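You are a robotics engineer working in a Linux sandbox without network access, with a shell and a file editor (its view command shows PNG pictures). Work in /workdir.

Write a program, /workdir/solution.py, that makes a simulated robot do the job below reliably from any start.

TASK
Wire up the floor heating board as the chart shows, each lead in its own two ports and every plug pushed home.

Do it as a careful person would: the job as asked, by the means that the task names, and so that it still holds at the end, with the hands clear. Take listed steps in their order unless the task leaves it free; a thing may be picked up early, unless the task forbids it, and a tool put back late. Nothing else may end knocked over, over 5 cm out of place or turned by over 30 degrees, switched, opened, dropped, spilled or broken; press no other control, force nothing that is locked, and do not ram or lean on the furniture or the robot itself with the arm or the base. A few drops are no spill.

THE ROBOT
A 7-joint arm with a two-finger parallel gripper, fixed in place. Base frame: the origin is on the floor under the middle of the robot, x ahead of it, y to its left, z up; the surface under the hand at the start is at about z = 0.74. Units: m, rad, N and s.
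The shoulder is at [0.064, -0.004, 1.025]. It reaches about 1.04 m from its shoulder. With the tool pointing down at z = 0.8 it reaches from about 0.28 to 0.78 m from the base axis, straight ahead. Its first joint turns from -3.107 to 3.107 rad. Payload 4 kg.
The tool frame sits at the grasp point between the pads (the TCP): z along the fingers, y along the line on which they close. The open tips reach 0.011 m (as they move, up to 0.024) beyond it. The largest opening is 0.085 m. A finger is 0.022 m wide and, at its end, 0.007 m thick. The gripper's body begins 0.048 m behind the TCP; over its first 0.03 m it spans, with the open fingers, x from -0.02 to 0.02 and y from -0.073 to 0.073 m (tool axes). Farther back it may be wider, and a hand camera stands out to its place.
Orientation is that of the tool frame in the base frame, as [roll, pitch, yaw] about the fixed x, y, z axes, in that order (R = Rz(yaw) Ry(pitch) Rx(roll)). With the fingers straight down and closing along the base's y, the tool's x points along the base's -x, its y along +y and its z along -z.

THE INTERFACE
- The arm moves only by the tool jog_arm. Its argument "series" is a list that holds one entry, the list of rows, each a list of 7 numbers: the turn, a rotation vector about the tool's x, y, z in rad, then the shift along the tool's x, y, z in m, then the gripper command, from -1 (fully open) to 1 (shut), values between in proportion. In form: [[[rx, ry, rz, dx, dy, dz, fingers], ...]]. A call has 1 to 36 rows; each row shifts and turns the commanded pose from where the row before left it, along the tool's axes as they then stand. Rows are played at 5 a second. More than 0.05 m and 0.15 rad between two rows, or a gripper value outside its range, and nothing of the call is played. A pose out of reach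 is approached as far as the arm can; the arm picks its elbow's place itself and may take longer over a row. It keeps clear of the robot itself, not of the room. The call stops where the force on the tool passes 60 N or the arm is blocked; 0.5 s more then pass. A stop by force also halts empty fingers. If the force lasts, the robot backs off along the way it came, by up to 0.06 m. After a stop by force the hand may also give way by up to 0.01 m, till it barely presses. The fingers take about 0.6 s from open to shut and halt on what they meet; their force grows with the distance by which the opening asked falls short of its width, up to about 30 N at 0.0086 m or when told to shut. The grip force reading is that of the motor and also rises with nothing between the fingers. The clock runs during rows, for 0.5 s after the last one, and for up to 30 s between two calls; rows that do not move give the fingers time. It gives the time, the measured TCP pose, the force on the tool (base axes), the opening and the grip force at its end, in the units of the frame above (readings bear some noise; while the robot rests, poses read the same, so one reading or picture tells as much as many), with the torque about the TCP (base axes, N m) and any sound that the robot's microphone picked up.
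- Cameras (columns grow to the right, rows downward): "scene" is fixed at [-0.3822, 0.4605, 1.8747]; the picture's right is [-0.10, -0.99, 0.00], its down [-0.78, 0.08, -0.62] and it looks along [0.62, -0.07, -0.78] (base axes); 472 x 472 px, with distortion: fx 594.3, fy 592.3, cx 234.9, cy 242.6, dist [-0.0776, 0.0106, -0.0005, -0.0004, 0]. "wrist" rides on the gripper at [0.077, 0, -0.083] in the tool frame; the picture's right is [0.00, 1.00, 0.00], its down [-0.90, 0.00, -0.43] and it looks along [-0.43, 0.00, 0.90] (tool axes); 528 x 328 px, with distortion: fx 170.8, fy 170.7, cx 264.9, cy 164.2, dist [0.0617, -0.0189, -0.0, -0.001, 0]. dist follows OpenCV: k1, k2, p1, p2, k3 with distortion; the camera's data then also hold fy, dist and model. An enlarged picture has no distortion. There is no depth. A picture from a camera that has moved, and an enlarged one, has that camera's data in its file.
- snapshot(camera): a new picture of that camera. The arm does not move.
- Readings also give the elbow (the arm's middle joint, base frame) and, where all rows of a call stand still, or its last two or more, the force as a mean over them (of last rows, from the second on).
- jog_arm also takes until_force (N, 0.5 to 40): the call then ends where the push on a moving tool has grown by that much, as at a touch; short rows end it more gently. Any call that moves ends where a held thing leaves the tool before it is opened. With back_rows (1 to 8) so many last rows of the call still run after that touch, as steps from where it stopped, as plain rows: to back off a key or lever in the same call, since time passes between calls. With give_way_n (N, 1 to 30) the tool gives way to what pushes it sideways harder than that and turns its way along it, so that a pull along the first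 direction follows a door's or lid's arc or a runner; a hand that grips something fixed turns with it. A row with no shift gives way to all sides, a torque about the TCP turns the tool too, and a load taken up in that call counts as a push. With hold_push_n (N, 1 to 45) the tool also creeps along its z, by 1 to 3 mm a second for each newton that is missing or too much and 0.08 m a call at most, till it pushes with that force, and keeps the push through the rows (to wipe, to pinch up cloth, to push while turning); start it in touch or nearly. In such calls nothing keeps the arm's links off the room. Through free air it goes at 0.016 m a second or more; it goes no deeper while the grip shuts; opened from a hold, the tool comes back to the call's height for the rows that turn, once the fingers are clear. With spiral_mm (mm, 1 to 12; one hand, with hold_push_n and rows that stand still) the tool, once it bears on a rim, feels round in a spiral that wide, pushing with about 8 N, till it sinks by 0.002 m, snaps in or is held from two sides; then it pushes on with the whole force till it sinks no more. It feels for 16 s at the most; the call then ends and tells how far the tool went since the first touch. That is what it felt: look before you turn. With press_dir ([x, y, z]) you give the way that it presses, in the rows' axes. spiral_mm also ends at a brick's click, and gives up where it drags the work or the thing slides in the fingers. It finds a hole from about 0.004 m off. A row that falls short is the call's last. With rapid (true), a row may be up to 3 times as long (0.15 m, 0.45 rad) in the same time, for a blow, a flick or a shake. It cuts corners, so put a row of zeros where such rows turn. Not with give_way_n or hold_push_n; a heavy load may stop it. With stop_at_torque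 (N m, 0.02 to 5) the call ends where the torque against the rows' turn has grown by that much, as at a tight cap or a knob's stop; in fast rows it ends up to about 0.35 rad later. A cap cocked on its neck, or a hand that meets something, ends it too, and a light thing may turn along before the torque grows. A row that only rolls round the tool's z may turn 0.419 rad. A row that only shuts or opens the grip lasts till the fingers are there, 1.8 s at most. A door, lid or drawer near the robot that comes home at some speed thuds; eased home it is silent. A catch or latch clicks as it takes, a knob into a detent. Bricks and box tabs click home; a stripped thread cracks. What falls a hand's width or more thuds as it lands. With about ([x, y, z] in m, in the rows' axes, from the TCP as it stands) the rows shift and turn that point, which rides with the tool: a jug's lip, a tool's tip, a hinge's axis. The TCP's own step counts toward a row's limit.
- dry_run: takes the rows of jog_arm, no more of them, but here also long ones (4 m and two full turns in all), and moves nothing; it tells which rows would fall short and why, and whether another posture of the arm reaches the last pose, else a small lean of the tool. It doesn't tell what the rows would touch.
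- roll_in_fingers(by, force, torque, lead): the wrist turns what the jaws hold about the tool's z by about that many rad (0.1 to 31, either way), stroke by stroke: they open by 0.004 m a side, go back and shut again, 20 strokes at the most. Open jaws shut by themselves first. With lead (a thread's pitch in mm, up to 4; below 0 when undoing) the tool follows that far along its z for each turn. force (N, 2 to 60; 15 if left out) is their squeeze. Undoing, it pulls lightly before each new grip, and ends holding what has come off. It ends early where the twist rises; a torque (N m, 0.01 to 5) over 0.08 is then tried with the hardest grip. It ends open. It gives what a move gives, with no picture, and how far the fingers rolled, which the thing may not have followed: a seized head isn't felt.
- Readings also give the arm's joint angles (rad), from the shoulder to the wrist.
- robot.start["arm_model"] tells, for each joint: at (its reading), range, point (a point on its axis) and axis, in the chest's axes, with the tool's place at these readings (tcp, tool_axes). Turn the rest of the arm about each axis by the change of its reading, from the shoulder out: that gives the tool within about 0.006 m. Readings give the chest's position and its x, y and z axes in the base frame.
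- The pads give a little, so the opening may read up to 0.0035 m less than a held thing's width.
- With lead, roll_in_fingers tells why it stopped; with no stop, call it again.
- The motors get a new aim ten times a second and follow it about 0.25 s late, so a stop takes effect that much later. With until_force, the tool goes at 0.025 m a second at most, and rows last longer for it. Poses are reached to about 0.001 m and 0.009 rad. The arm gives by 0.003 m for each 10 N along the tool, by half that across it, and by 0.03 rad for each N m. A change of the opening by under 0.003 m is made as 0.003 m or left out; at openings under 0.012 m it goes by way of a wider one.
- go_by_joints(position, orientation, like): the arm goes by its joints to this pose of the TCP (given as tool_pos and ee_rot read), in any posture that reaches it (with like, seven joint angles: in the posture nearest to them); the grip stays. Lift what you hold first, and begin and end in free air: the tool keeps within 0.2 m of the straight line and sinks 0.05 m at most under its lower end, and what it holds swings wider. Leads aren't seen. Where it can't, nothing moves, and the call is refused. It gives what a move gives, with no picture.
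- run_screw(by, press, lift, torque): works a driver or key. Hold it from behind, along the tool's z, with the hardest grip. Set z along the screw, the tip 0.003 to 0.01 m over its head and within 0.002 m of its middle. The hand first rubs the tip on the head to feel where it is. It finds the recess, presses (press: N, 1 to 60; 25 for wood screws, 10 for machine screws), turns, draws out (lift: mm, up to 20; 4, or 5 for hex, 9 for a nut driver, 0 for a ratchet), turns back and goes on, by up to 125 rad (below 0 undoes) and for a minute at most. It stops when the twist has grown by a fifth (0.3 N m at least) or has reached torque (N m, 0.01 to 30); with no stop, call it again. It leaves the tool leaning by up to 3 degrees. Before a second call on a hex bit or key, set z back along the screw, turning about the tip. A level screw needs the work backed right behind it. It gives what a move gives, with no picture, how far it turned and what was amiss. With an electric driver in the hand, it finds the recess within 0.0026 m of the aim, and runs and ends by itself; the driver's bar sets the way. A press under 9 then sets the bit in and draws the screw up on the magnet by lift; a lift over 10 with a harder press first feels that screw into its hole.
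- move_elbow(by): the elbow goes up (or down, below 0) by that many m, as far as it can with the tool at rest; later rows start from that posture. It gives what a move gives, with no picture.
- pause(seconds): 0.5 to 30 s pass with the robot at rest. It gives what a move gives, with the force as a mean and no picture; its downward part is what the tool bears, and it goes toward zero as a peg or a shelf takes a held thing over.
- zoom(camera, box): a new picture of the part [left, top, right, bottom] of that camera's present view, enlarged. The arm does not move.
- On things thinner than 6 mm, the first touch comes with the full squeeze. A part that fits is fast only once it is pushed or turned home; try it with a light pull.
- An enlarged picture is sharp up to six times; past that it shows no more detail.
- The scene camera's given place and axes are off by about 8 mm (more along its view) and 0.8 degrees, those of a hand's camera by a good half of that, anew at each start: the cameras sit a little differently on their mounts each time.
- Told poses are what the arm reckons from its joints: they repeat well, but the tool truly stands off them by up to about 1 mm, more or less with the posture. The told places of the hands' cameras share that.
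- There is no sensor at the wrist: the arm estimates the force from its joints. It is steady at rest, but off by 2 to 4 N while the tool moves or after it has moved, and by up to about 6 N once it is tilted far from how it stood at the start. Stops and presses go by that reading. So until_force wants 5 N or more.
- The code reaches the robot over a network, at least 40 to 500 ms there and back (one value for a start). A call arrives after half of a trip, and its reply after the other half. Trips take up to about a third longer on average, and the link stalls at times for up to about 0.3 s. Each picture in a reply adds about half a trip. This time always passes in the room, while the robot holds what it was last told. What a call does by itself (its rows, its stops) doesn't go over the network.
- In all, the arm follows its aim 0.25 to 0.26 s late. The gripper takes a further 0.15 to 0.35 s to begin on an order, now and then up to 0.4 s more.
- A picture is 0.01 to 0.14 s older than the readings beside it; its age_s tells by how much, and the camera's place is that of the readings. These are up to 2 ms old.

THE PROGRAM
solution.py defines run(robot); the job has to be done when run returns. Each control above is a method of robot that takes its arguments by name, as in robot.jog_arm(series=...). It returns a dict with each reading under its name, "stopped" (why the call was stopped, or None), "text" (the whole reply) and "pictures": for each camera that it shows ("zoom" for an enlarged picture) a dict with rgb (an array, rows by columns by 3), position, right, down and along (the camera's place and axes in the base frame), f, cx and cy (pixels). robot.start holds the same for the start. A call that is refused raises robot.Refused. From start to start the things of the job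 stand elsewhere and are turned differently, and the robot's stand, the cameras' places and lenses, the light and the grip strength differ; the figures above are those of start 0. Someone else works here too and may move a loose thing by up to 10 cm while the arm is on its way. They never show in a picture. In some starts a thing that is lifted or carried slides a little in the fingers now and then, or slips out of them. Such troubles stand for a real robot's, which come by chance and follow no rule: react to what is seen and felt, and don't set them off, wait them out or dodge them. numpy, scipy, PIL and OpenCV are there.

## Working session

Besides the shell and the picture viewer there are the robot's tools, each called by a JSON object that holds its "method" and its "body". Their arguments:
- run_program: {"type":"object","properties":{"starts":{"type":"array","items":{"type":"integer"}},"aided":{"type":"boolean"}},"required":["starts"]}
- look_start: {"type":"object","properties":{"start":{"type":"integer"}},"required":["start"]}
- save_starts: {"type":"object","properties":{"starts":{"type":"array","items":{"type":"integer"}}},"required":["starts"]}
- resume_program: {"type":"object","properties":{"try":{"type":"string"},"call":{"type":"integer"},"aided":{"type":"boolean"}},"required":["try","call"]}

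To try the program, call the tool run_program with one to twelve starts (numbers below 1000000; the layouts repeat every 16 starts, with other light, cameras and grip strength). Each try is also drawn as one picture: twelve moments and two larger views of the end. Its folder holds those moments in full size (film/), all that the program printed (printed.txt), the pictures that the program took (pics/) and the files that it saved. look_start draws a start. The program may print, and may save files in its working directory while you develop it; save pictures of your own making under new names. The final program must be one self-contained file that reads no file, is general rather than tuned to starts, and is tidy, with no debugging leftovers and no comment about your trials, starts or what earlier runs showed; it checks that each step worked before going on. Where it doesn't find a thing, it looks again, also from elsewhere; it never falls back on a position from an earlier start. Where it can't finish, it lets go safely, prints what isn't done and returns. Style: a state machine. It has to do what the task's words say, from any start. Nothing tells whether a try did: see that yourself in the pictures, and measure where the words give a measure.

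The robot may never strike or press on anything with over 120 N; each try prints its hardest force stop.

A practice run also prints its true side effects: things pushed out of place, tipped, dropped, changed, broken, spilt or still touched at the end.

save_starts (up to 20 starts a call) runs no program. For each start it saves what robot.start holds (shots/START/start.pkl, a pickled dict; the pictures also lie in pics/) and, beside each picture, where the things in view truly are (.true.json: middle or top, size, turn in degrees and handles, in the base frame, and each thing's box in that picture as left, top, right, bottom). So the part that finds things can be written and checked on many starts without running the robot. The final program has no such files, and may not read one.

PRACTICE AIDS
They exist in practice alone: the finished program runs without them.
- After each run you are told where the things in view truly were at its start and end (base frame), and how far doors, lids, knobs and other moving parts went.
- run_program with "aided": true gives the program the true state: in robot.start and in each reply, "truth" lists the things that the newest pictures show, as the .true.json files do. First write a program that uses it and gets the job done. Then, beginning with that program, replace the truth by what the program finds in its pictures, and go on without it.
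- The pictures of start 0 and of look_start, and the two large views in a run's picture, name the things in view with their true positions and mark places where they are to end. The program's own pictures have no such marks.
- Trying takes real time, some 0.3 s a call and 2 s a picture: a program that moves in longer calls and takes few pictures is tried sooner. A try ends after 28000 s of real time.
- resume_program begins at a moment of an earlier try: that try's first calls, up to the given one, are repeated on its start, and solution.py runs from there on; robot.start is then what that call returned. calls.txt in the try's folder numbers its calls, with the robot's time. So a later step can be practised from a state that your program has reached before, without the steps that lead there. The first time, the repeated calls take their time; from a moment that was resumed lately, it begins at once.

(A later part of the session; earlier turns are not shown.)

View /workdir/v/sc0.png

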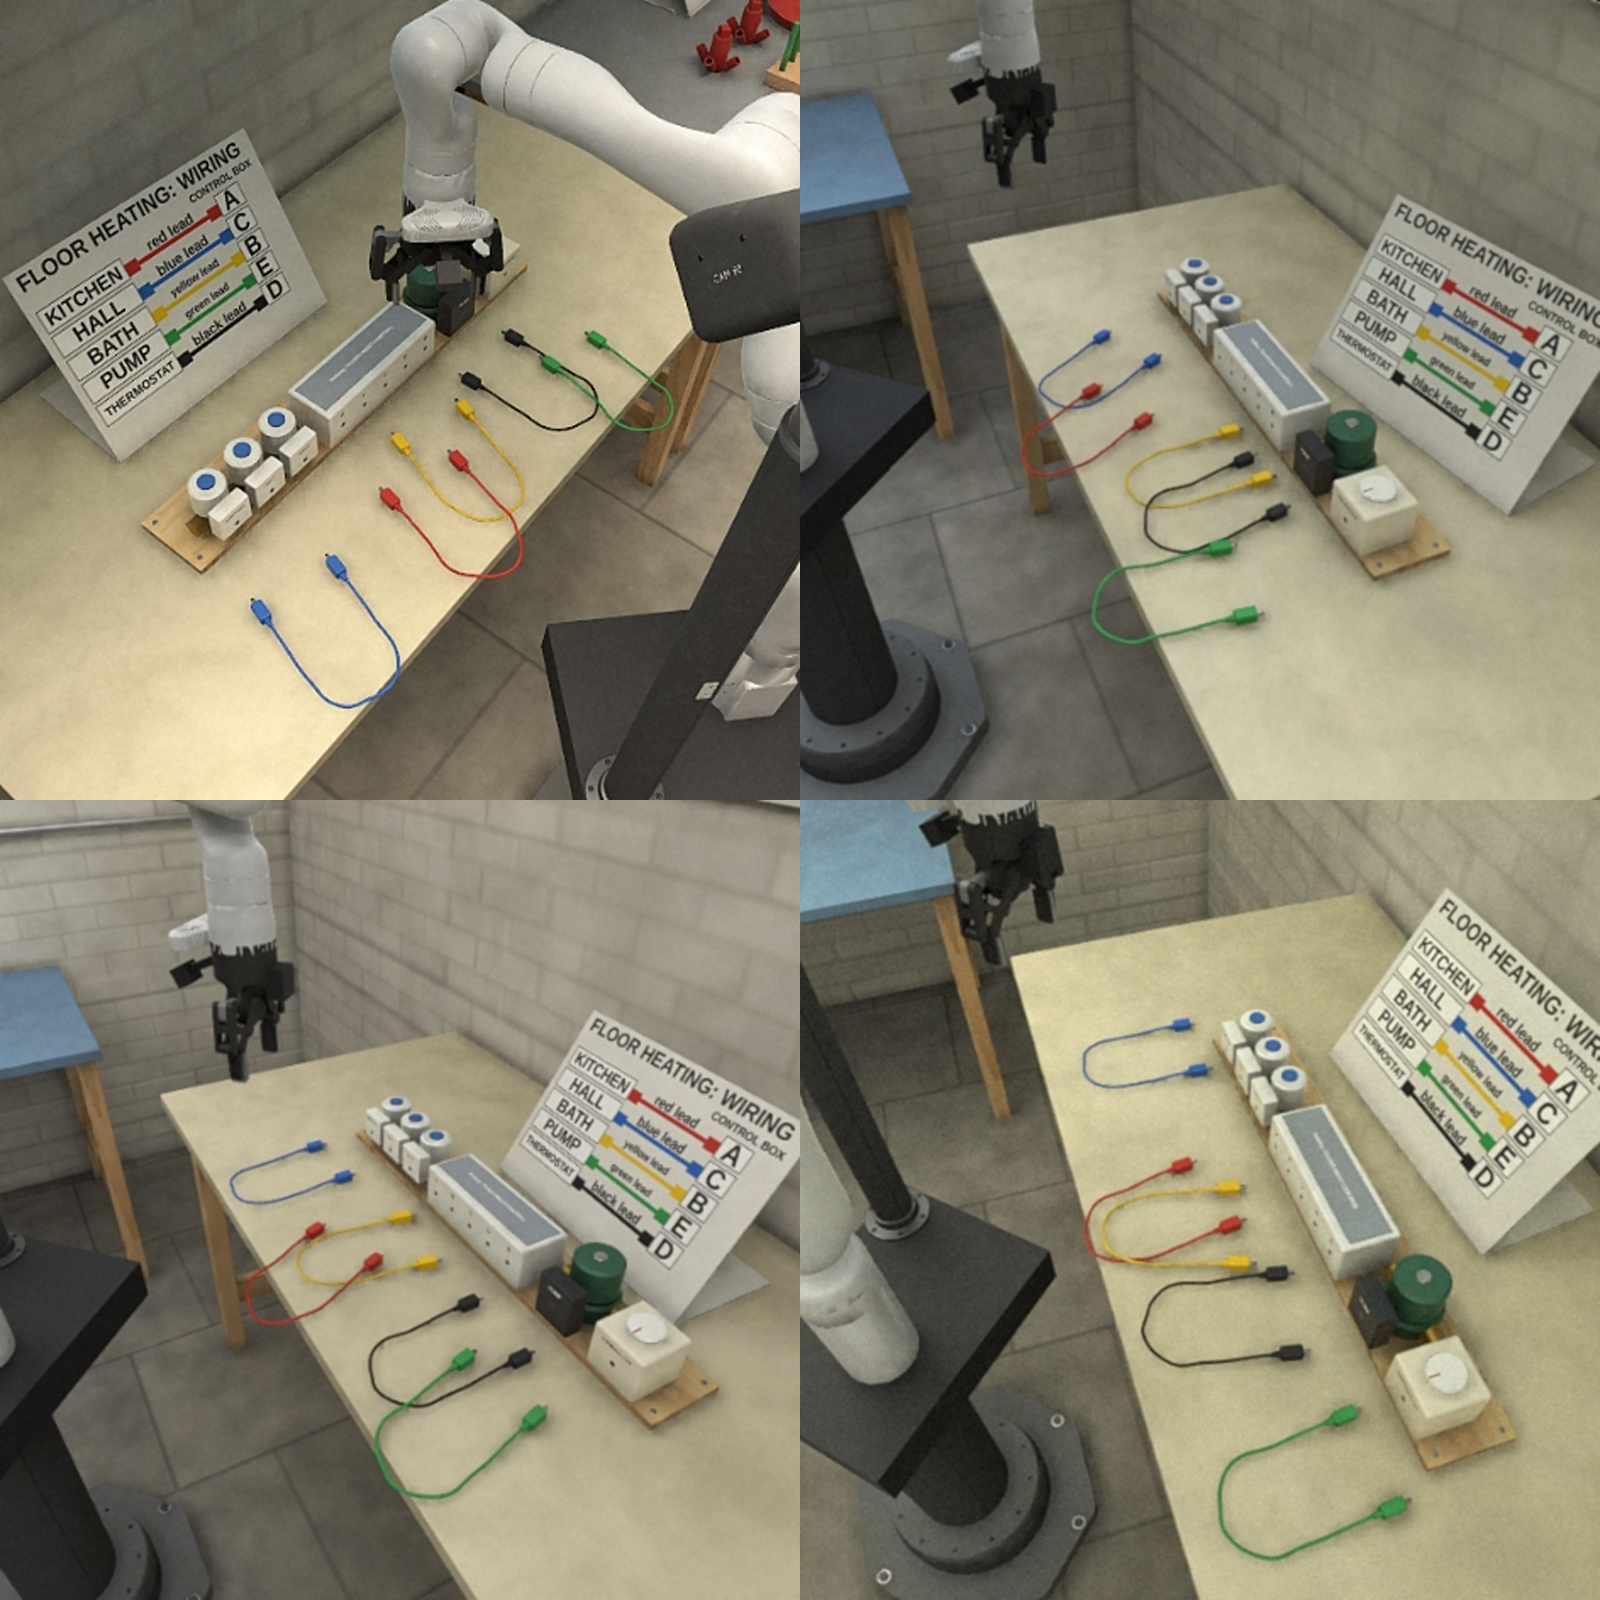

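View /workdir/v/sc1.png

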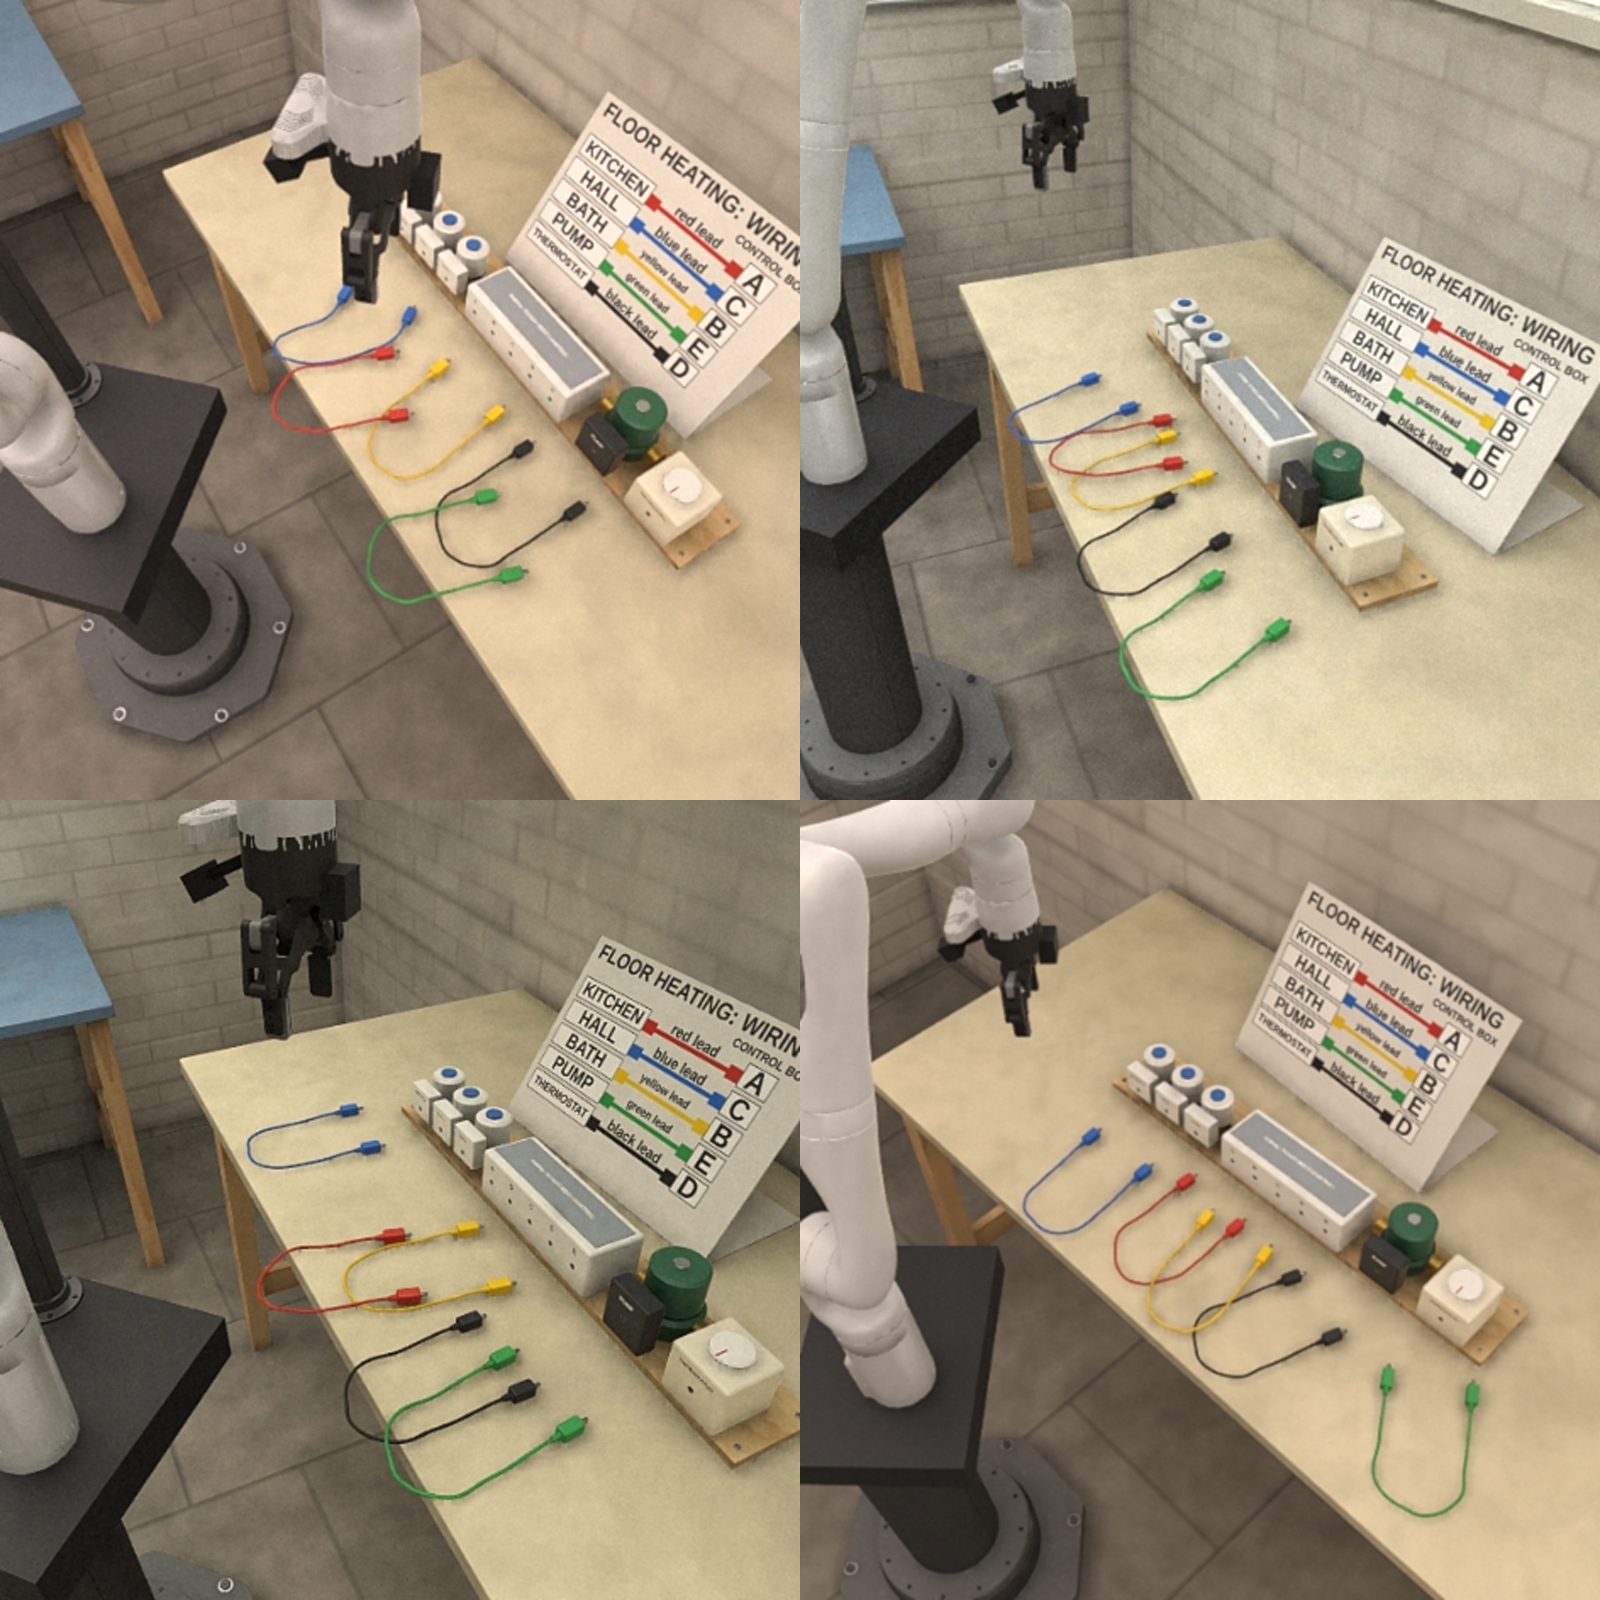

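View /workdir/v/sc2.png

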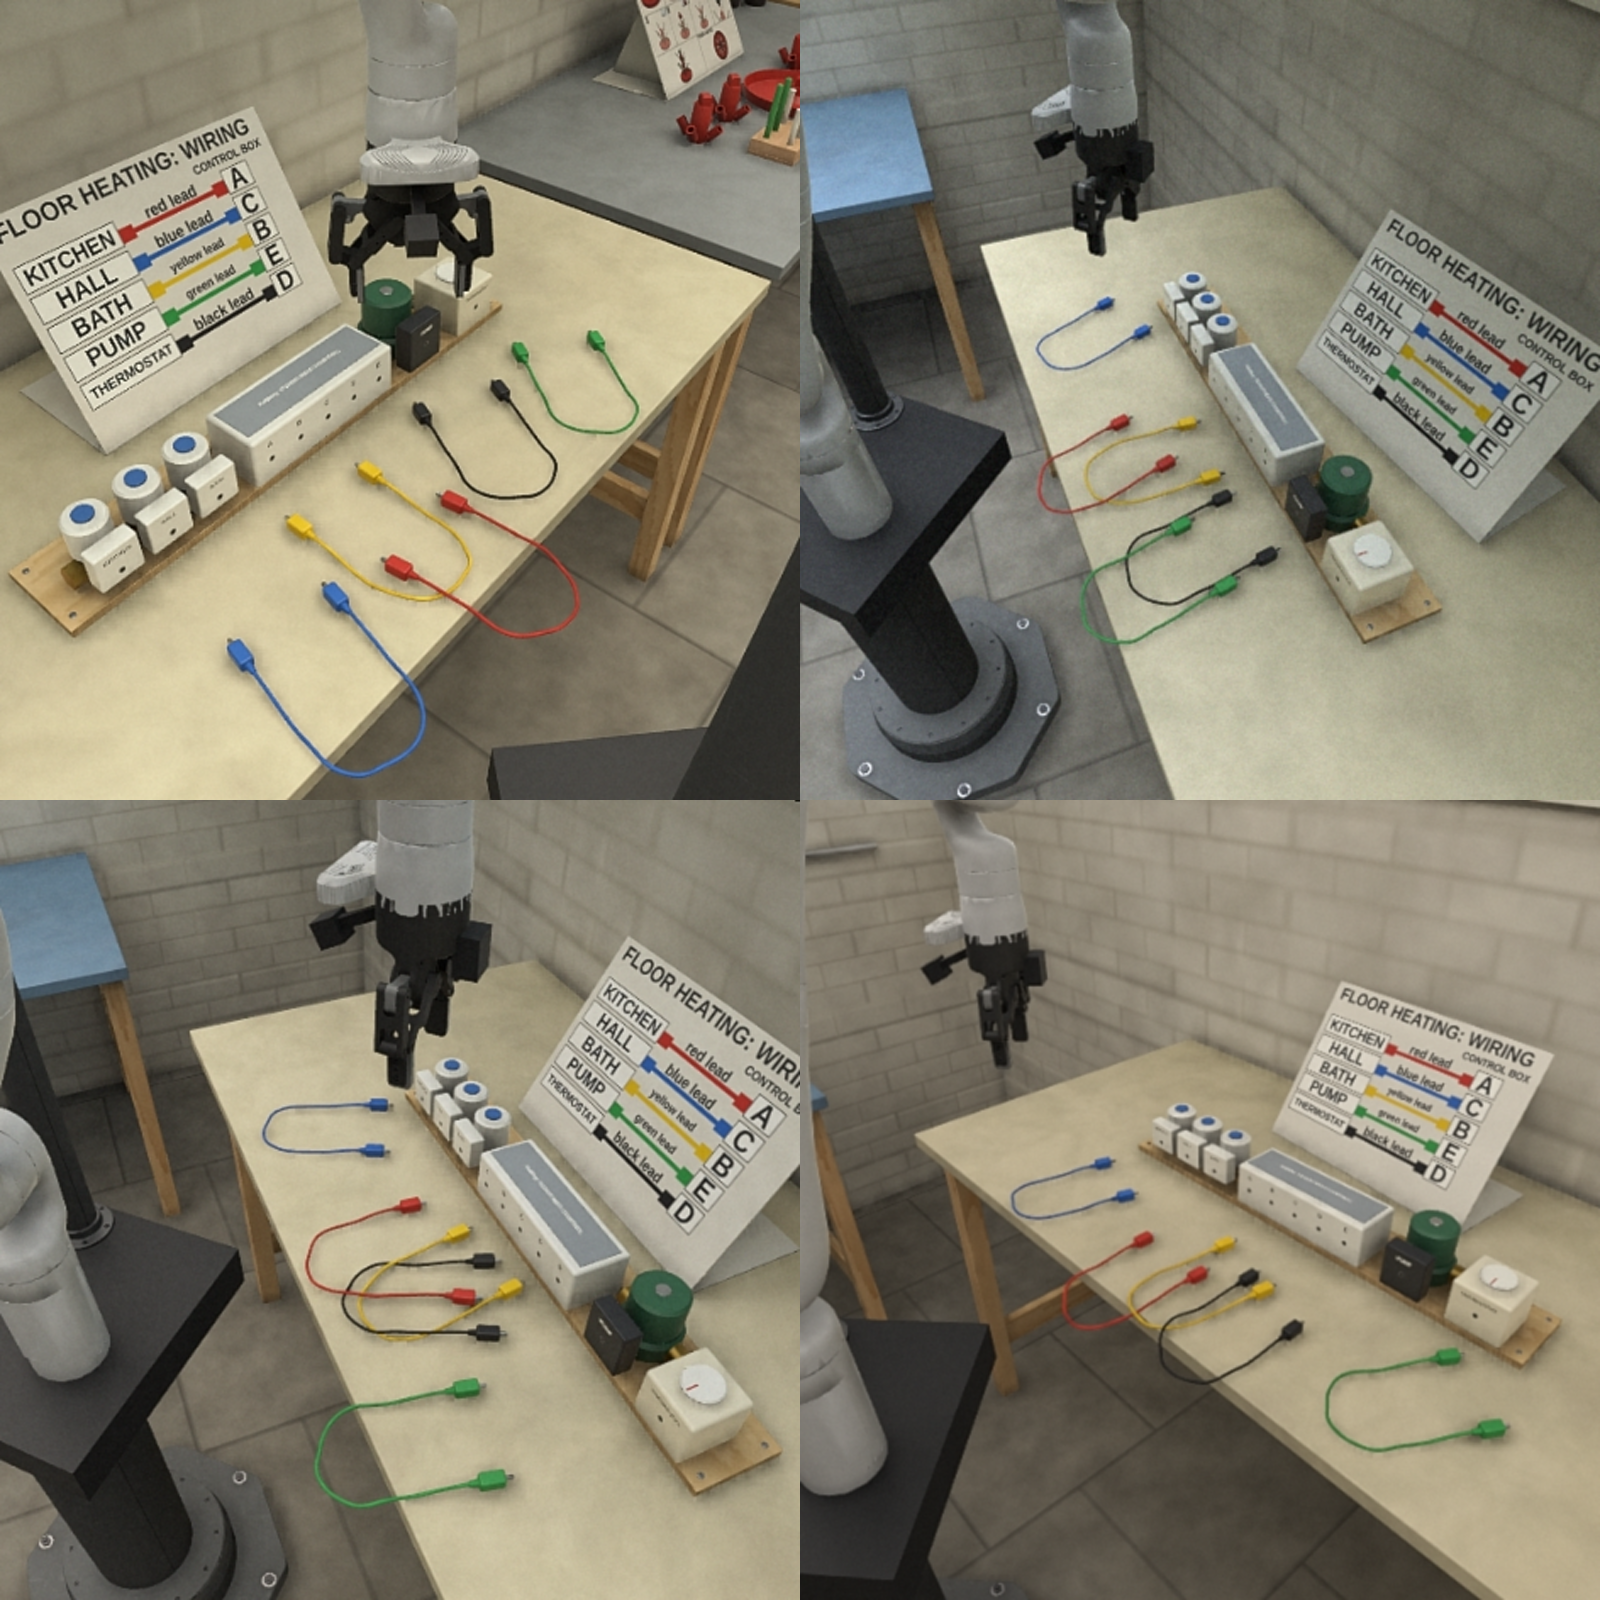

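View /workdir/v/sc3.png

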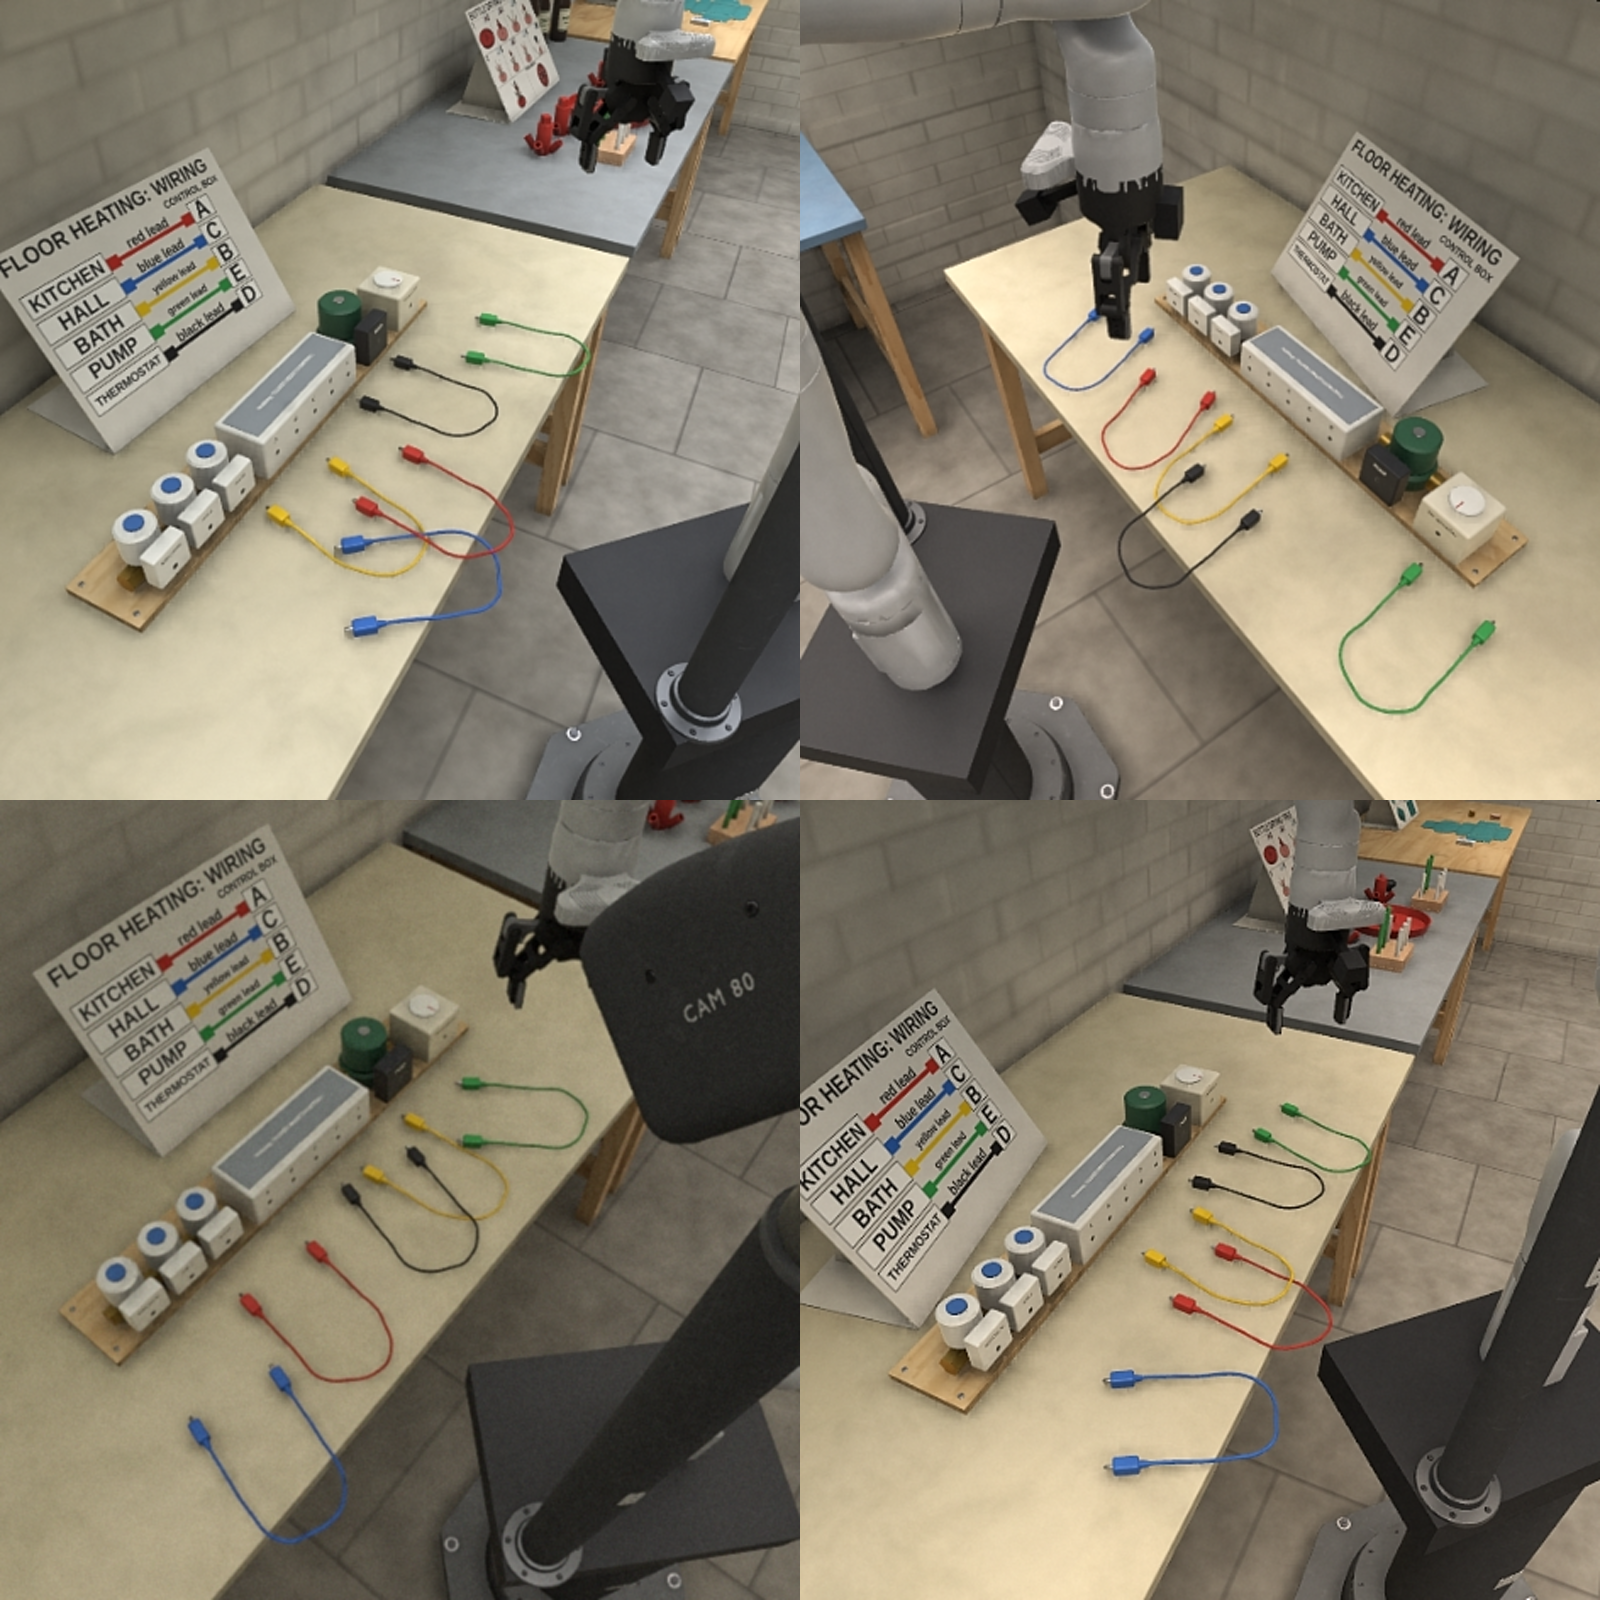

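```bash
cd /workdir; python3 -c "
import json,numpy as np
for s in range(16):
    t=json.load(open(f'shots/{s}/pics/000_scene.true.json'))['things']
    print(s,set(x['name'] for x in t if 'plug' not in x['name'] and 'lead' not in x['name']), ' | '.join('%s %.3f %.3f %.3f y%d t%d'%(x['name'][:3],*x['centre'],x['yaw'],x['tilt']) for x in t if 'plug' in x['name']))
"; python3 -c "
import cv2,scipy,PIL,numpy; print(cv2.__version__,scipy.__version__,PIL.__version__,numpy.__version__)
from PIL import ImageFont, features; print(features.check('freetype2')); print(ImageFont.load_default(20))"; find / -name "*.ttf" -o -name "*.otf" 2>/dev/null | head; free -g
```

```text
0 set() red 0.366 0.392 0.748 y-57 t90 | red 0.420 0.291 0.748 y-60 t90 | blu 0.213 0.569 0.748 y-60 t90 | blu 0.268 0.472 0.748 y-60 t90 | yel 0.459 0.369 0.748 y-63 t90 | yel 0.510 0.269 0.748 y-62 t90 | gre 0.583 0.128 0.748 y-52 t89 | gre 0.626 0.047 0.748 y-52 t90 | bla 0.563 0.252 0.748 y-44 t90 | bla 0.643 0.173 0.748 y-44 t90
1 set() red 0.408 0.301 0.748 y-20 t90 | red 0.513 0.262 0.748 y-20 t90 | blu 0.355 0.442 0.748 y-17 t90 | blu 0.462 0.409 0.748 y-17 t90 | yel 0.642 0.286 0.748 y-46 t90 | yel 0.719 0.205 0.748 y-46 t90 | gre 0.712 0.064 0.748 y-54 t90 | gre 0.778 -0.027 0.748 y-54 t90 | bla 0.682 0.235 0.748 y-37 t90 | bla 0.759 0.152 0.748 y-36 t90
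2 set() red 0.381 0.350 0.748 y-23 t90 | red 0.486 0.306 0.748 y-22 t90 | blu 0.294 0.576 0.748 y-44 t90 | blu 0.375 0.499 0.748 y-44 t90 | yel 0.497 0.420 0.748 y-56 t90 | yel 0.560 0.327 0.748 y-56 t90 | gre 0.646 0.162 0.748 y-32 t90 | gre 0.741 0.099 0.748 y-32 t90 | bla 0.633 0.262 0.748 y-44 t90 | bla 0.713 0.184 0.748 y-44 t90
3 set() red 0.253 0.419 0.748 y-38 t90 | red 0.358 0.357 0.748 y-38 t90 | blu 0.111 0.687 0.748 y-49 t90 | blu 0.184 0.602 0.748 y-49 t90 | yel 0.330 0.413 0.748 y-58 t90 | yel 0.394 0.308 0.748 y-63 t90 | gre 0.589 0.175 0.748 y-42 t90 | gre 0.673 0.101 0.748 y-41 t90 | bla 0.444 0.315 0.748 y-57 t90 | bla 0.505 0.221 0.748 y-57 t90
4 set() red 0.388 0.330 0.748 y-66 t90 | red 0.433 0.227 0.748 y-66 t90 | blu 0.297 0.430 0.748 y-10 t90 | blu 0.407 0.410 0.748 y-10 t90 | yel 0.473 0.322 0.748 y-33 t90 | yel 0.567 0.261 0.748 y-33 t90 | gre 0.576 0.130 0.748 y-62 t89 | gre 0.627 0.030 0.748 y-63 t90 | bla 0.615 0.214 0.748 y-44 t90 | bla 0.696 0.136 0.748 y-44 t90
5 set() red 0.454 0.290 0.748 y-51 t90 | red 0.513 0.194 0.748 y-54 t90 | blu 0.294 0.355 0.748 y-29 t90 | blu 0.392 0.300 0.748 y-31 t90 | yel 0.479 0.252 0.748 y-39 t90 | yel 0.566 0.182 0.748 y-39 t90 | gre 0.653 -0.010 0.748 y-25 t90 | gre 0.755 -0.057 0.748 y-25 t90 | bla 0.537 0.112 0.748 y-27 t90 | bla 0.637 0.062 0.748 y-27 t90
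6 set() red 0.302 0.412 0.748 y-62 t90 | red 0.355 0.313 0.748 y-62 t90 | blu 0.131 0.680 0.748 y-51 t90 | blu 0.201 0.593 0.748 y-51 t90 | yel 0.387 0.456 0.748 y-55 t90 | yel 0.452 0.365 0.748 y-55 t90 | gre 0.483 0.255 0.748 y-39 t90 | gre 0.570 0.185 0.748 y-39 t90 | bla 0.434 0.296 0.748 y-45 t90 | bla 0.513 0.217 0.748 y-45 t90
7 set() red 0.437 0.329 0.748 y-48 t90 | red 0.511 0.243 0.748 y-44 t90 | blu 0.286 0.421 0.748 y-41 t90 | blu 0.371 0.348 0.748 y-41 t90 | yel 0.467 0.258 0.748 y-35 t90 | yel 0.552 0.193 0.748 y-32 t90 | gre 0.709 -0.005 0.748 y-13 t90 | gre 0.818 -0.029 0.748 y-13 t90 | bla 0.589 0.155 0.748 y-67 t90 | bla 0.640 0.059 0.748 y-65 t90
8 set() red 0.368 0.280 0.748 y-39 t90 | red 0.456 0.210 0.748 y-39 t90 | blu 0.275 0.441 0.748 y-57 t90 | blu 0.337 0.348 0.748 y-57 t90 | yel 0.434 0.384 0.748 y-47 t90 | yel 0.511 0.301 0.748 y-47 t90 | gre 0.722 0.083 0.748 y-81 t90 | gre 0.740 -0.028 0.748 y-81 t90 | bla 0.609 0.230 0.748 y-71 t90 | bla 0.645 0.124 0.748 y-71 t90
9 set() red 0.323 0.299 0.748 y-32 t90 | red 0.424 0.251 0.748 y-29 t90 | blu 0.156 0.564 0.748 y-25 t90 | blu 0.257 0.516 0.748 y-25 t90 | yel 0.421 0.338 0.748 y-49 t90 | yel 0.495 0.253 0.748 y-44 t90 | gre 0.490 0.156 0.748 y-33 t89 | gre 0.581 0.093 0.748 y-34 t90 | bla 0.525 0.224 0.748 y-38 t90 | bla 0.614 0.156 0.748 y-38 t90
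10 set() red 0.344 0.371 0.748 y-52 t90 | red 0.463 0.245 0.748 y-74 t90 | blu 0.215 0.565 0.748 y-70 t90 | blu 0.253 0.460 0.748 y-70 t90 | yel 0.422 0.344 0.748 y-38 t90 | yel 0.512 0.278 0.748 y-36 t90 | gre 0.508 0.121 0.748 y-58 t90 | gre 0.567 0.026 0.748 y-58 t90 | bla 0.468 0.311 0.748 y-66 t90 | bla 0.507 0.203 0.748 y-70 t89
11 set() red 0.349 0.397 0.748 y-46 t90 | red 0.432 0.318 0.748 y-49 t90 | blu 0.258 0.614 0.748 y-63 t90 | blu 0.308 0.514 0.748 y-63 t90 | yel 0.470 0.389 0.748 y-54 t90 | yel 0.522 0.289 0.748 y-56 t90 | gre 0.747 0.171 0.748 y-79 t90 | gre 0.769 0.061 0.748 y-79 t90 | bla 0.504 0.315 0.748 y-47 t90 | bla 0.557 0.213 0.748 y-45 t90
12 set() red 0.305 0.425 0.749 y-54 t86 | red 0.378 0.338 0.748 y-51 t90 | blu 0.137 0.475 0.748 y-7 t90 | blu 0.252 0.457 0.748 y-5 t90 | yel 0.325 0.535 0.748 y-57 t90 | yel 0.386 0.440 0.748 y-57 t90 | gre 0.555 0.173 0.748 y-34 t90 | gre 0.648 0.111 0.748 y-34 t90 | bla 0.498 0.365 0.748 y-45 t90 | bla 0.578 0.286 0.748 y-45 t90
13 set() red 0.236 0.511 0.748 y-20 t90 | red 0.341 0.473 0.748 y-20 t90 | blu 0.110 0.658 0.748 y-24 t90 | blu 0.212 0.613 0.748 y-24 t90 | yel 0.371 0.427 0.748 y-37 t90 | yel 0.461 0.361 0.748 y-37 t90 | gre 0.648 0.199 0.748 y-40 t90 | gre 0.735 0.128 0.748 y-40 t90 | bla 0.342 0.323 0.749 y-38 t88 | bla 0.431 0.254 0.748 y-38 t90
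14 set() red 0.270 0.480 0.748 y-52 t90 | red 0.339 0.391 0.748 y-52 t90 | blu 0.112 0.544 0.748 y-60 t90 | blu 0.167 0.446 0.748 y-60 t90 | yel 0.455 0.304 0.748 y-40 t90 | yel 0.543 0.235 0.748 y-40 t90 | gre 0.498 0.156 0.748 y-9 t90 | gre 0.609 0.139 0.748 y-9 t90 | bla 0.426 0.339 0.748 y-61 t90 | bla 0.480 0.241 0.748 y-60 t90
15 set() red 0.279 0.358 0.748 y-50 t90 | red 0.352 0.272 0.748 y-50 t90 | blu 0.082 0.490 0.748 y-13 t90 | blu 0.191 0.464 0.748 y-13 t90 | yel 0.372 0.368 0.748 y-56 t90 | yel 0.435 0.276 0.748 y-56 t90 | gre 0.597 0.108 0.748 y-62 t90 | gre 0.655 0.029 0.748 y-62 t90 | bla 0.509 0.250 0.748 y-39 t90 | bla 0.582 0.178 0.748 y-41 t90
4.12.0 1.16.1 12.3.0 2.3.5
True
<PIL.ImageFont.FreeTypeFont object at 0x7f87ad323770>
               total        used        free      shared  buff/cache   available
Mem:               3           0           3           0           0           3
Swap:              0           0           0
```

{"method": "look_start", "body": {"start": 8}}

```text
time: 0.0
tool_pos: [0.4775, 0.2603, 1.0265]
ee_rot: [-3.142, 0.0, 3.141]
force: [0.0, 0.0, 0.0]
torque: [0.0, 0.0, 0.0]
finger_gap: 0.0853
finger_force: 0.0
joint angles: [0.384, 0.473, -0.281, 1.325, 0.129, 1.361, 2.48]
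elbow: [0.2381, 0.0661, 1.4]
chest position: [0.0, 0.0, 1.0248]
chest axes: [[1.0, 0.0002, 0.0], [-0.0002, 1.0, 0.0], [0.0, 0.0, 1.0]]
pictures: runs/002_start8/pics/000_scene.png, runs/002_start8/pics/000_wrist.png
```

```bash
cd /workdir; cat > lib0.py <<'EOF'
import numpy as np, cv2, pickle
from scipy.spatial.transform import Rotation as Rot
def pose(r):
    return np.array(r['tool_pos'],float), Rot.from_euler('xyz', r['ee_rot']).as_matrix()
def down(yaw, pitch=0.0):
    # tool -x heads along yaw; pitch>0 leans fingers forward
    f=np.array([np.cos(yaw),np.sin(yaw),0]); z=np.array([0,0,-1.0])
    zz=z*np.cos(pitch)+f*np.sin(pitch); xx=-f*np.cos(pitch)+z*np.sin(pitch)
    return np.column_stack([xx,np.cross(zz,xx),zz])
class Arm:
    def __init__(s,robot):
        s.r=robot; s.last=robot.start; s.g=-1.0
    def go(s,p,R,g=None,step=0.04,turn=0.12,rest=1,**kw):
        if g is not None: s.g=g
        p0,R0=pose(s.last); p=np.array(p,float)
        rv=Rot.from_matrix(R0.T@R).as_rotvec()
        n=int(max(1,np.ceil(np.linalg.norm(p-p0)/step),np.ceil(np.linalg.norm(rv)/turn)))
        rows=[];Rc=R0
        for i in range(n):
            rows.append([*(rv/n),*(Rc.T@(p-p0)/n),s.g]); Rc=Rc@Rot.from_rotvec(rv/n).as_matrix()
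        rows+=[[0,0,0,0,0,0,s.g]]*rest
        rows=[[float(v) for v in r] for r in rows]
        for i in range(0,len(rows),36):
            s.last=s.r.jog_arm(series=[rows[i:i+36]],**kw)
        p1,R1=pose(s.last)
        print('go err',np.round((p1-p)*1000,1),np.round(Rot.from_matrix(R1@R.T).as_rotvec(),4),s.last['stopped'],s.last['force'],s.last['finger_gap'],s.last['time'],list(s.last.get('pictures',{})))
        return s.last
EOF
python3 -c "
import pickle,numpy as np,cv2
d=pickle.load(open('shots/8/start.pkl','rb'))['pictures']['scene']
K=np.array([[d['f'],0,d['cx']],[0,d['fy'],d['cy']],[0,0,1]])
for u,v,z in [(73,635,.74),(10,575,.75),(502,305,.75),(122,573,.78),(272,457,.78),(378,381,.78),(475,306,.78),(105,452,.74),(342,310,.74)]:
    x=cv2.undistortPoints(np.array([[[u*472/800,v*472/800]]],float),K,d['dist'])[0,0]
    r=d['along']+x[0]*d['right']+x[1]*d['down']; print(d['position']+r*(z-d['position'][2])/r[2])
"
cat lib0.py > solution.py; cat >> solution.py <<'EOF'
def run(robot):
    a=Arm(robot)
    yaw=np.radians(42)
    f=np.array([np.cos(yaw),np.sin(yaw),0]); l=np.array([-f[1],f[0],0])
    r=robot.zoom(camera='scene',box=[20,150,320,400]); print(r['text']); print({k:(v if k!='rgb' else v.shape) for k,v in r['pictures']['zoom'].items()})
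    c=np.array([0.53,0.35,0])
    r=a.go(c-0.05*f+[0,0,0.95],down(yaw)); print(r['text'])
    r=robot.zoom(camera='wrist',box=[0,0,528,328]); print({k:(v if k!='rgb' else v.shape) for k,v in r['pictures']['zoom'].items()})
    for t in (0.22,0,-0.2):
        r=a.go(c-0.0*f+t*l+[0,0,0.83],down(yaw))
        r=robot.zoom(camera='wrist',box=[134,110,394,290]); print({k:(v if k!='rgb' else v.shape) for k,v in r['pictures']['zoom'].items()})
    r=a.go([0.434,0.384,0.80],down(np.radians(43)))
    r=robot.zoom(camera='wrist',box=[214,120,314,220]); print({k:(v if k!='rgb' else v.shape) for k,v in r['pictures']['zoom'].items()})
    r=a.go([0.434,0.384,0.78],down(np.radians(43+90)))
    r=robot.zoom(camera='wrist',box=[214,130,314,230]); print({k:(v if k!='rgb' else v.shape) for k,v in r['pictures']['zoom'].items()})
    r=a.go([0.434,0.384,0.9],down(np.radians(43)))
EOF
```

```text
[0.30789685 0.60539297 0.74      ]
[0.38051418 0.68155397 0.75      ]
[0.8158668  0.08637191 0.75      ]
[0.35036173 0.55395123 0.78      ]
[0.50235844 0.40723944 0.78      ]
[0.62514722 0.27865952 0.78      ]
[0.77448336 0.13394054 0.78      ]
[0.56894962 0.61375017 0.74      ]
[0.83778089 0.31633054 0.74      ]
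```

```bash
cd /workdir; sed -i 's/c=np.array(\[0.53,0.35,0\])/c=np.array([0.562,0.343,0])-0.06*f/; s/np.radians(42)/np.radians(45)/; s/\[0,0,0.83\]/[0,0,0.80]/' solution.py
```

```text
(no output)
```

{"method": "run_program", "body": {"starts": [8], "aided": true}}

```text
start 8: the program ran to its end; ended at 18 s after 14 calls; force stops 0; side effects: none; picture: runs/003_start8/film.png
truly, at the start (base frame, m): red lead middle [0.344, 0.161, 0.738]; red plug middle [0.368, 0.28, 0.748], turned -39.0 degrees; red plug middle [0.456, 0.21, 0.748], turned -39.0 degrees; blue lead middle [0.215, 0.335, 0.742]; blue plug middle [0.275, 0.441, 0.748], turned -57.0 degrees; blue plug middle [0.337, 0.348, 0.748], turned -57.0 degrees; yellow lead middle [0.393, 0.268, 0.743]; yellow plug middle [0.434, 0.384, 0.748], turned -47.0 degrees; yellow plug middle [0.511, 0.301, 0.748], turned -47.0 degrees; green lead middle [0.624, 0.011, 0.743]; green plug middle [0.722, 0.083, 0.748], turned -81.0 degrees; green plug middle [0.74, -0.028, 0.748], turned -81.0 degrees; black lead middle [0.524, 0.142, 0.743]; black plug middle [0.609, 0.23, 0.748], turned -71.0 degrees; black plug middle [0.645, 0.124, 0.748], turned -71.0 degrees
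truly, at the end (base frame, m): red lead middle [0.344, 0.161, 0.738]; red plug middle [0.368, 0.28, 0.748], turned -39.0 degrees; red plug middle [0.456, 0.21, 0.748], turned -39.0 degrees; blue lead middle [0.215, 0.335, 0.742]; blue plug middle [0.275, 0.441, 0.748], turned -57.0 degrees; blue plug middle [0.337, 0.348, 0.748], turned -57.0 degrees; yellow lead middle [0.393, 0.268, 0.743]; yellow plug middle [0.434, 0.384, 0.748], turned -47.0 degrees; yellow plug middle [0.511, 0.301, 0.748], turned -47.0 degrees; green lead middle [0.624, 0.011, 0.743]; green plug middle [0.722, 0.083, 0.748], turned -81.0 degrees; green plug middle [0.74, -0.028, 0.748], turned -81.0 degrees; black lead middle [0.524, 0.142, 0.743]; black plug middle [0.609, 0.23, 0.748], turned -71.0 degrees; black plug middle [0.645, 0.124, 0.748], turned -71.0 degrees; wiring chart middle [0.789, 0.536, 0.873], turned -45.0 degrees
4 -0.0018] None [-3.1, 3.5, 1.0] 0.0853 2.5 []
time: 2.5
tool_pos: [0.4843, 0.2647, 0.9495]
ee_rot: [-3.141, -0.004, -2.358]
force: [-3.1, 3.5, 1.0]
torque: [-0.51, -0.35, -0.09]
finger_gap: 0.0853
finger_force: 0.0
joint angles: [0.18, 0.621, -0.641, 1.44, 0.382, 1.208, 3.058]
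elbow: [0.299, 0.0371, 1.3691]
joints allow a turn about the tool's z of: [6.283, -0.524]
chest position: [0.0, 0.0, 1.0248]
chest axes: [[1.0, 0.0, 0.0], [0.0, 1.0, 0.0], [0.0, 0.0, 1.0]]
{'position': array([0.4292, 0.2109, 1.0326]), 'right': array([-0.7064,  0.7078,  0.0014]), 'down': array([0.6402, 0.6381, 0.4277]), 'along': array([ 0.3019,  0.303 , -0.904 ]), 'f': 169.2, 'cx': 263.4, 'cy': 164.3, 'age_s': 0.018, 'rgb': (328, 528, 3)}
go err [-0.9  0.8 -0.1] [ 0.0003 -0.0054 -0.0018] None [0.0, 2.3, 0.4] 0.0853 5.0 []
{'position': array([0.3079, 0.4027, 0.8831]), 'right': array([-0.706 ,  0.7083, -0.0015]), 'down': array([0.6376, 0.6364, 0.4341]), 'along': array([ 0.3084,  0.3056, -0.9008]), 'f': 317.8, 'cx': 264.9, 'cy': 100.2, 'age_s': 0.018, 'rgb': (328, 528, 3)}
go err [1.4 0.  0. ] [ 0.0025 -0.0003  0.0022] None [-3.9, 1.4, 0.5] 0.0853 7.4 []
{'position': array([0.466 , 0.2462, 0.8827]), 'right': array([-0.7078,  0.7064,  0.0026]), 'down': array([0.6377, 0.6374, 0.4324]), 'along': array([ 0.3039,  0.3076, -0.9017]), 'f': 317.8, 'cx': 264.9, 'cy': 100.2, 'age_s': 0.033, 'rgb': (328, 528, 3)}
go err [ 0.6 -0.3  0. ] [0.0011 0.0011 0.0002] None [0.1, 1.9, 1.3] 0.0853 9.8 []
{'position': array([0.6064, 0.1047, 0.8827]), 'right': array([-0.7073,  0.7069,  0.0026]), 'down': array([0.6386, 0.6374, 0.4312]), 'along': array([ 0.3031,  0.3066, -0.9023]), 'f': 317.8, 'cx': 264.9, 'cy': 100.2, 'age_s': 0.016, 'rgb': (328, 528, 3)}
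go err [-0.5  0.8  0.1] [-0.0012 -0.0011 -0.0019] None [-2.3, 1.9, 0.1] 0.0853 12.6 []
{'position': array([0.3764, 0.3325, 0.8829]), 'right': array([-0.6799,  0.7333,  0.0008]), 'down': array([0.6619, 0.6134, 0.4308]), 'along': array([ 0.3154,  0.2934, -0.9025]), 'f': 563.3, 'cx': 266.6, 'cy': 145.2, 'age_s': 0.048, 'rgb': (328, 528, 3)}
go err [-0.6  0.5  8.8] [ 0.0016  0.0068 -0.7047] None [-2.3, 1.7, 1.0] 0.0853 15.5 []
{'position': array([0.4368, 0.3076, 0.8714]), 'right': array([-0.999 , -0.0439,  0.0057]), 'down': array([-0.037 ,  0.9001,  0.4342]), 'along': array([-0.0242,  0.4336, -0.9008]), 'f': 564.2, 'cx': 266.7, 'cy': 112.6, 'age_s': 0.037, 'rgb': (328, 528, 3)}
go err [-0.4 -0.3  0.7] [-0.0028 -0.0081 -0.0019] None [-2.4, 1.9, 0.5] 0.0853 18.2 []
```

```bash
cd /workdir; ls runs/003_start8 runs/003_start8/pics; head -c 1500 runs/003_start8/printed.txt; cat runs/003_start8/calls.txt; cat > mont.py <<'EOF'
import sys,cv2,numpy as np
def mont(ims,out,cols=2,scale=1.0):
    ims=[cv2.resize(i,None,fx=scale,fy=scale,interpolation=cv2.INTER_CUBIC) for i in ims]
    h=max(i.shape[0] for i in ims); w=max(i.shape[1] for i in ims)
    rows=(len(ims)+cols-1)//cols
    M=np.zeros((rows*h,cols*w,3),np.uint8)
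    for k,i in enumerate(ims):
        if i.ndim==2: i=cv2.cvtColor(i,cv2.COLOR_GRAY2BGR)
        M[k//cols*h:k//cols*h+i.shape[0],k%cols*w:k%cols*w+i.shape[1]]=i
    cv2.imwrite(out,M)
if __name__=='__main__':
    out,cols,scale=sys.argv[1],int(sys.argv[2]),float(sys.argv[3])
    mont([cv2.imread(f) for f in sys.argv[4:]],out,cols,scale)
EOF
python3 mont.py v/a.png 2 1.5 $(ls runs/003_start8/pics/*zoom*.png | tail -6)
```

```text
runs/003_start8:
calls.txt
film
film.png
pics
printed.txt
solution.py

runs/003_start8/pics:
000_scene.json
000_scene.png
000_wrist.json
000_wrist.png
001_zoom.json
001_zoom.png
003_zoom.json
003_zoom.png
005_zoom.json
005_zoom.png
008_zoom.json
008_zoom.png
010_zoom.json
010_zoom.png
013_zoom.json
013_zoom.png
015_zoom.json
015_zoom.png
1.55 times; it has an f, cx and cy of its own
{'position': array([-0.2046,  0.3274,  1.4756]), 'right': array([-0.0886, -0.9961,  0.    ]), 'down': array([-0.6655,  0.0592, -0.744 ]), 'along': array([ 0.7411, -0.0659, -0.6681]), 'f': 797.3, 'cx': 339.1, 'cy': 184.1, 'age_s': 0.082, 'rgb': (472, 472, 3)}
go err [ 0.1 -0.5 -0.5] [-0.0032  0.0024 -0.0018] None [-3.1, 3.5, 1.0] 0.0853 2.5 []
time: 2.5
tool_pos: [0.4843, 0.2647, 0.9495]
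ee_rot: [-3.141, -0.004, -2.358]
force: [-3.1, 3.5, 1.0]
torque: [-0.51, -0.35, -0.09]
finger_gap: 0.0853
finger_force: 0.0
joint angles: [0.18, 0.621, -0.641, 1.44, 0.382, 1.208, 3.058]
elbow: [0.299, 0.0371, 1.3691]
joints allow a turn about the tool's z of: [6.283, -0.524]
chest position: [0.0, 0.0, 1.0248]
chest axes: [[1.0, 0.0, 0.0], [0.0, 1.0, 0.0], [0.0, 0.0, 1.0]]
{'position': array([0.4292, 0.2109, 1.0326]), 'right': array([-0.7064,  0.7078,  0.0014]), 'down': array([0.6402, 0.6381, 0.4277]), 'along': array([ 0.3019,  0.303 , -0.904 ]), 'f': 169.2, 'cx': 263.4, 'cy': 164.3, 'age_s': 0.018, 'rgb': (328, 528, 3)}
go err [-0.9  0.8 -0.1] [ 0.0003 -0.0054 -0.0018] None [0.0, 2.3, 0.4] 0.0853 5.0 []
{'position': array([0.3079, 0.4027, 0.8831]), 'right': array([-0.706 ,  0.7083, -0.0015]), 'down': array([0.6376, 0.6364, 0.4341]), 'along': array([ 0.3084,  0.3056, -0.9008]), 'f': 317.8, 'cx': 264.9, 'cy': 100.2, 'age_s': 0.018, 'rgb': (328, 528, 3)}
go err [1.4 0.  0. ] [ 0.0025 -0.0003  0.0022] None [-3.9, 1.4, 0.5] 0.0853 7.4 []
{'position': a1 0.1 s zoom
2 2.5 s jog_arm
3 2.6 s zoom
4 5.0 s jog_arm
5 5.1 s zoom
6 7.4 s jog_arm
7 7.5 s zoom
8 9.8 s jog_arm
9 9.9 s zoom
10 12.6 s jog_arm
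11 12.8 s zoom
12 15.5 s jog_arm
13 15.7 s zoom
14 18.2 s jog_arm
```

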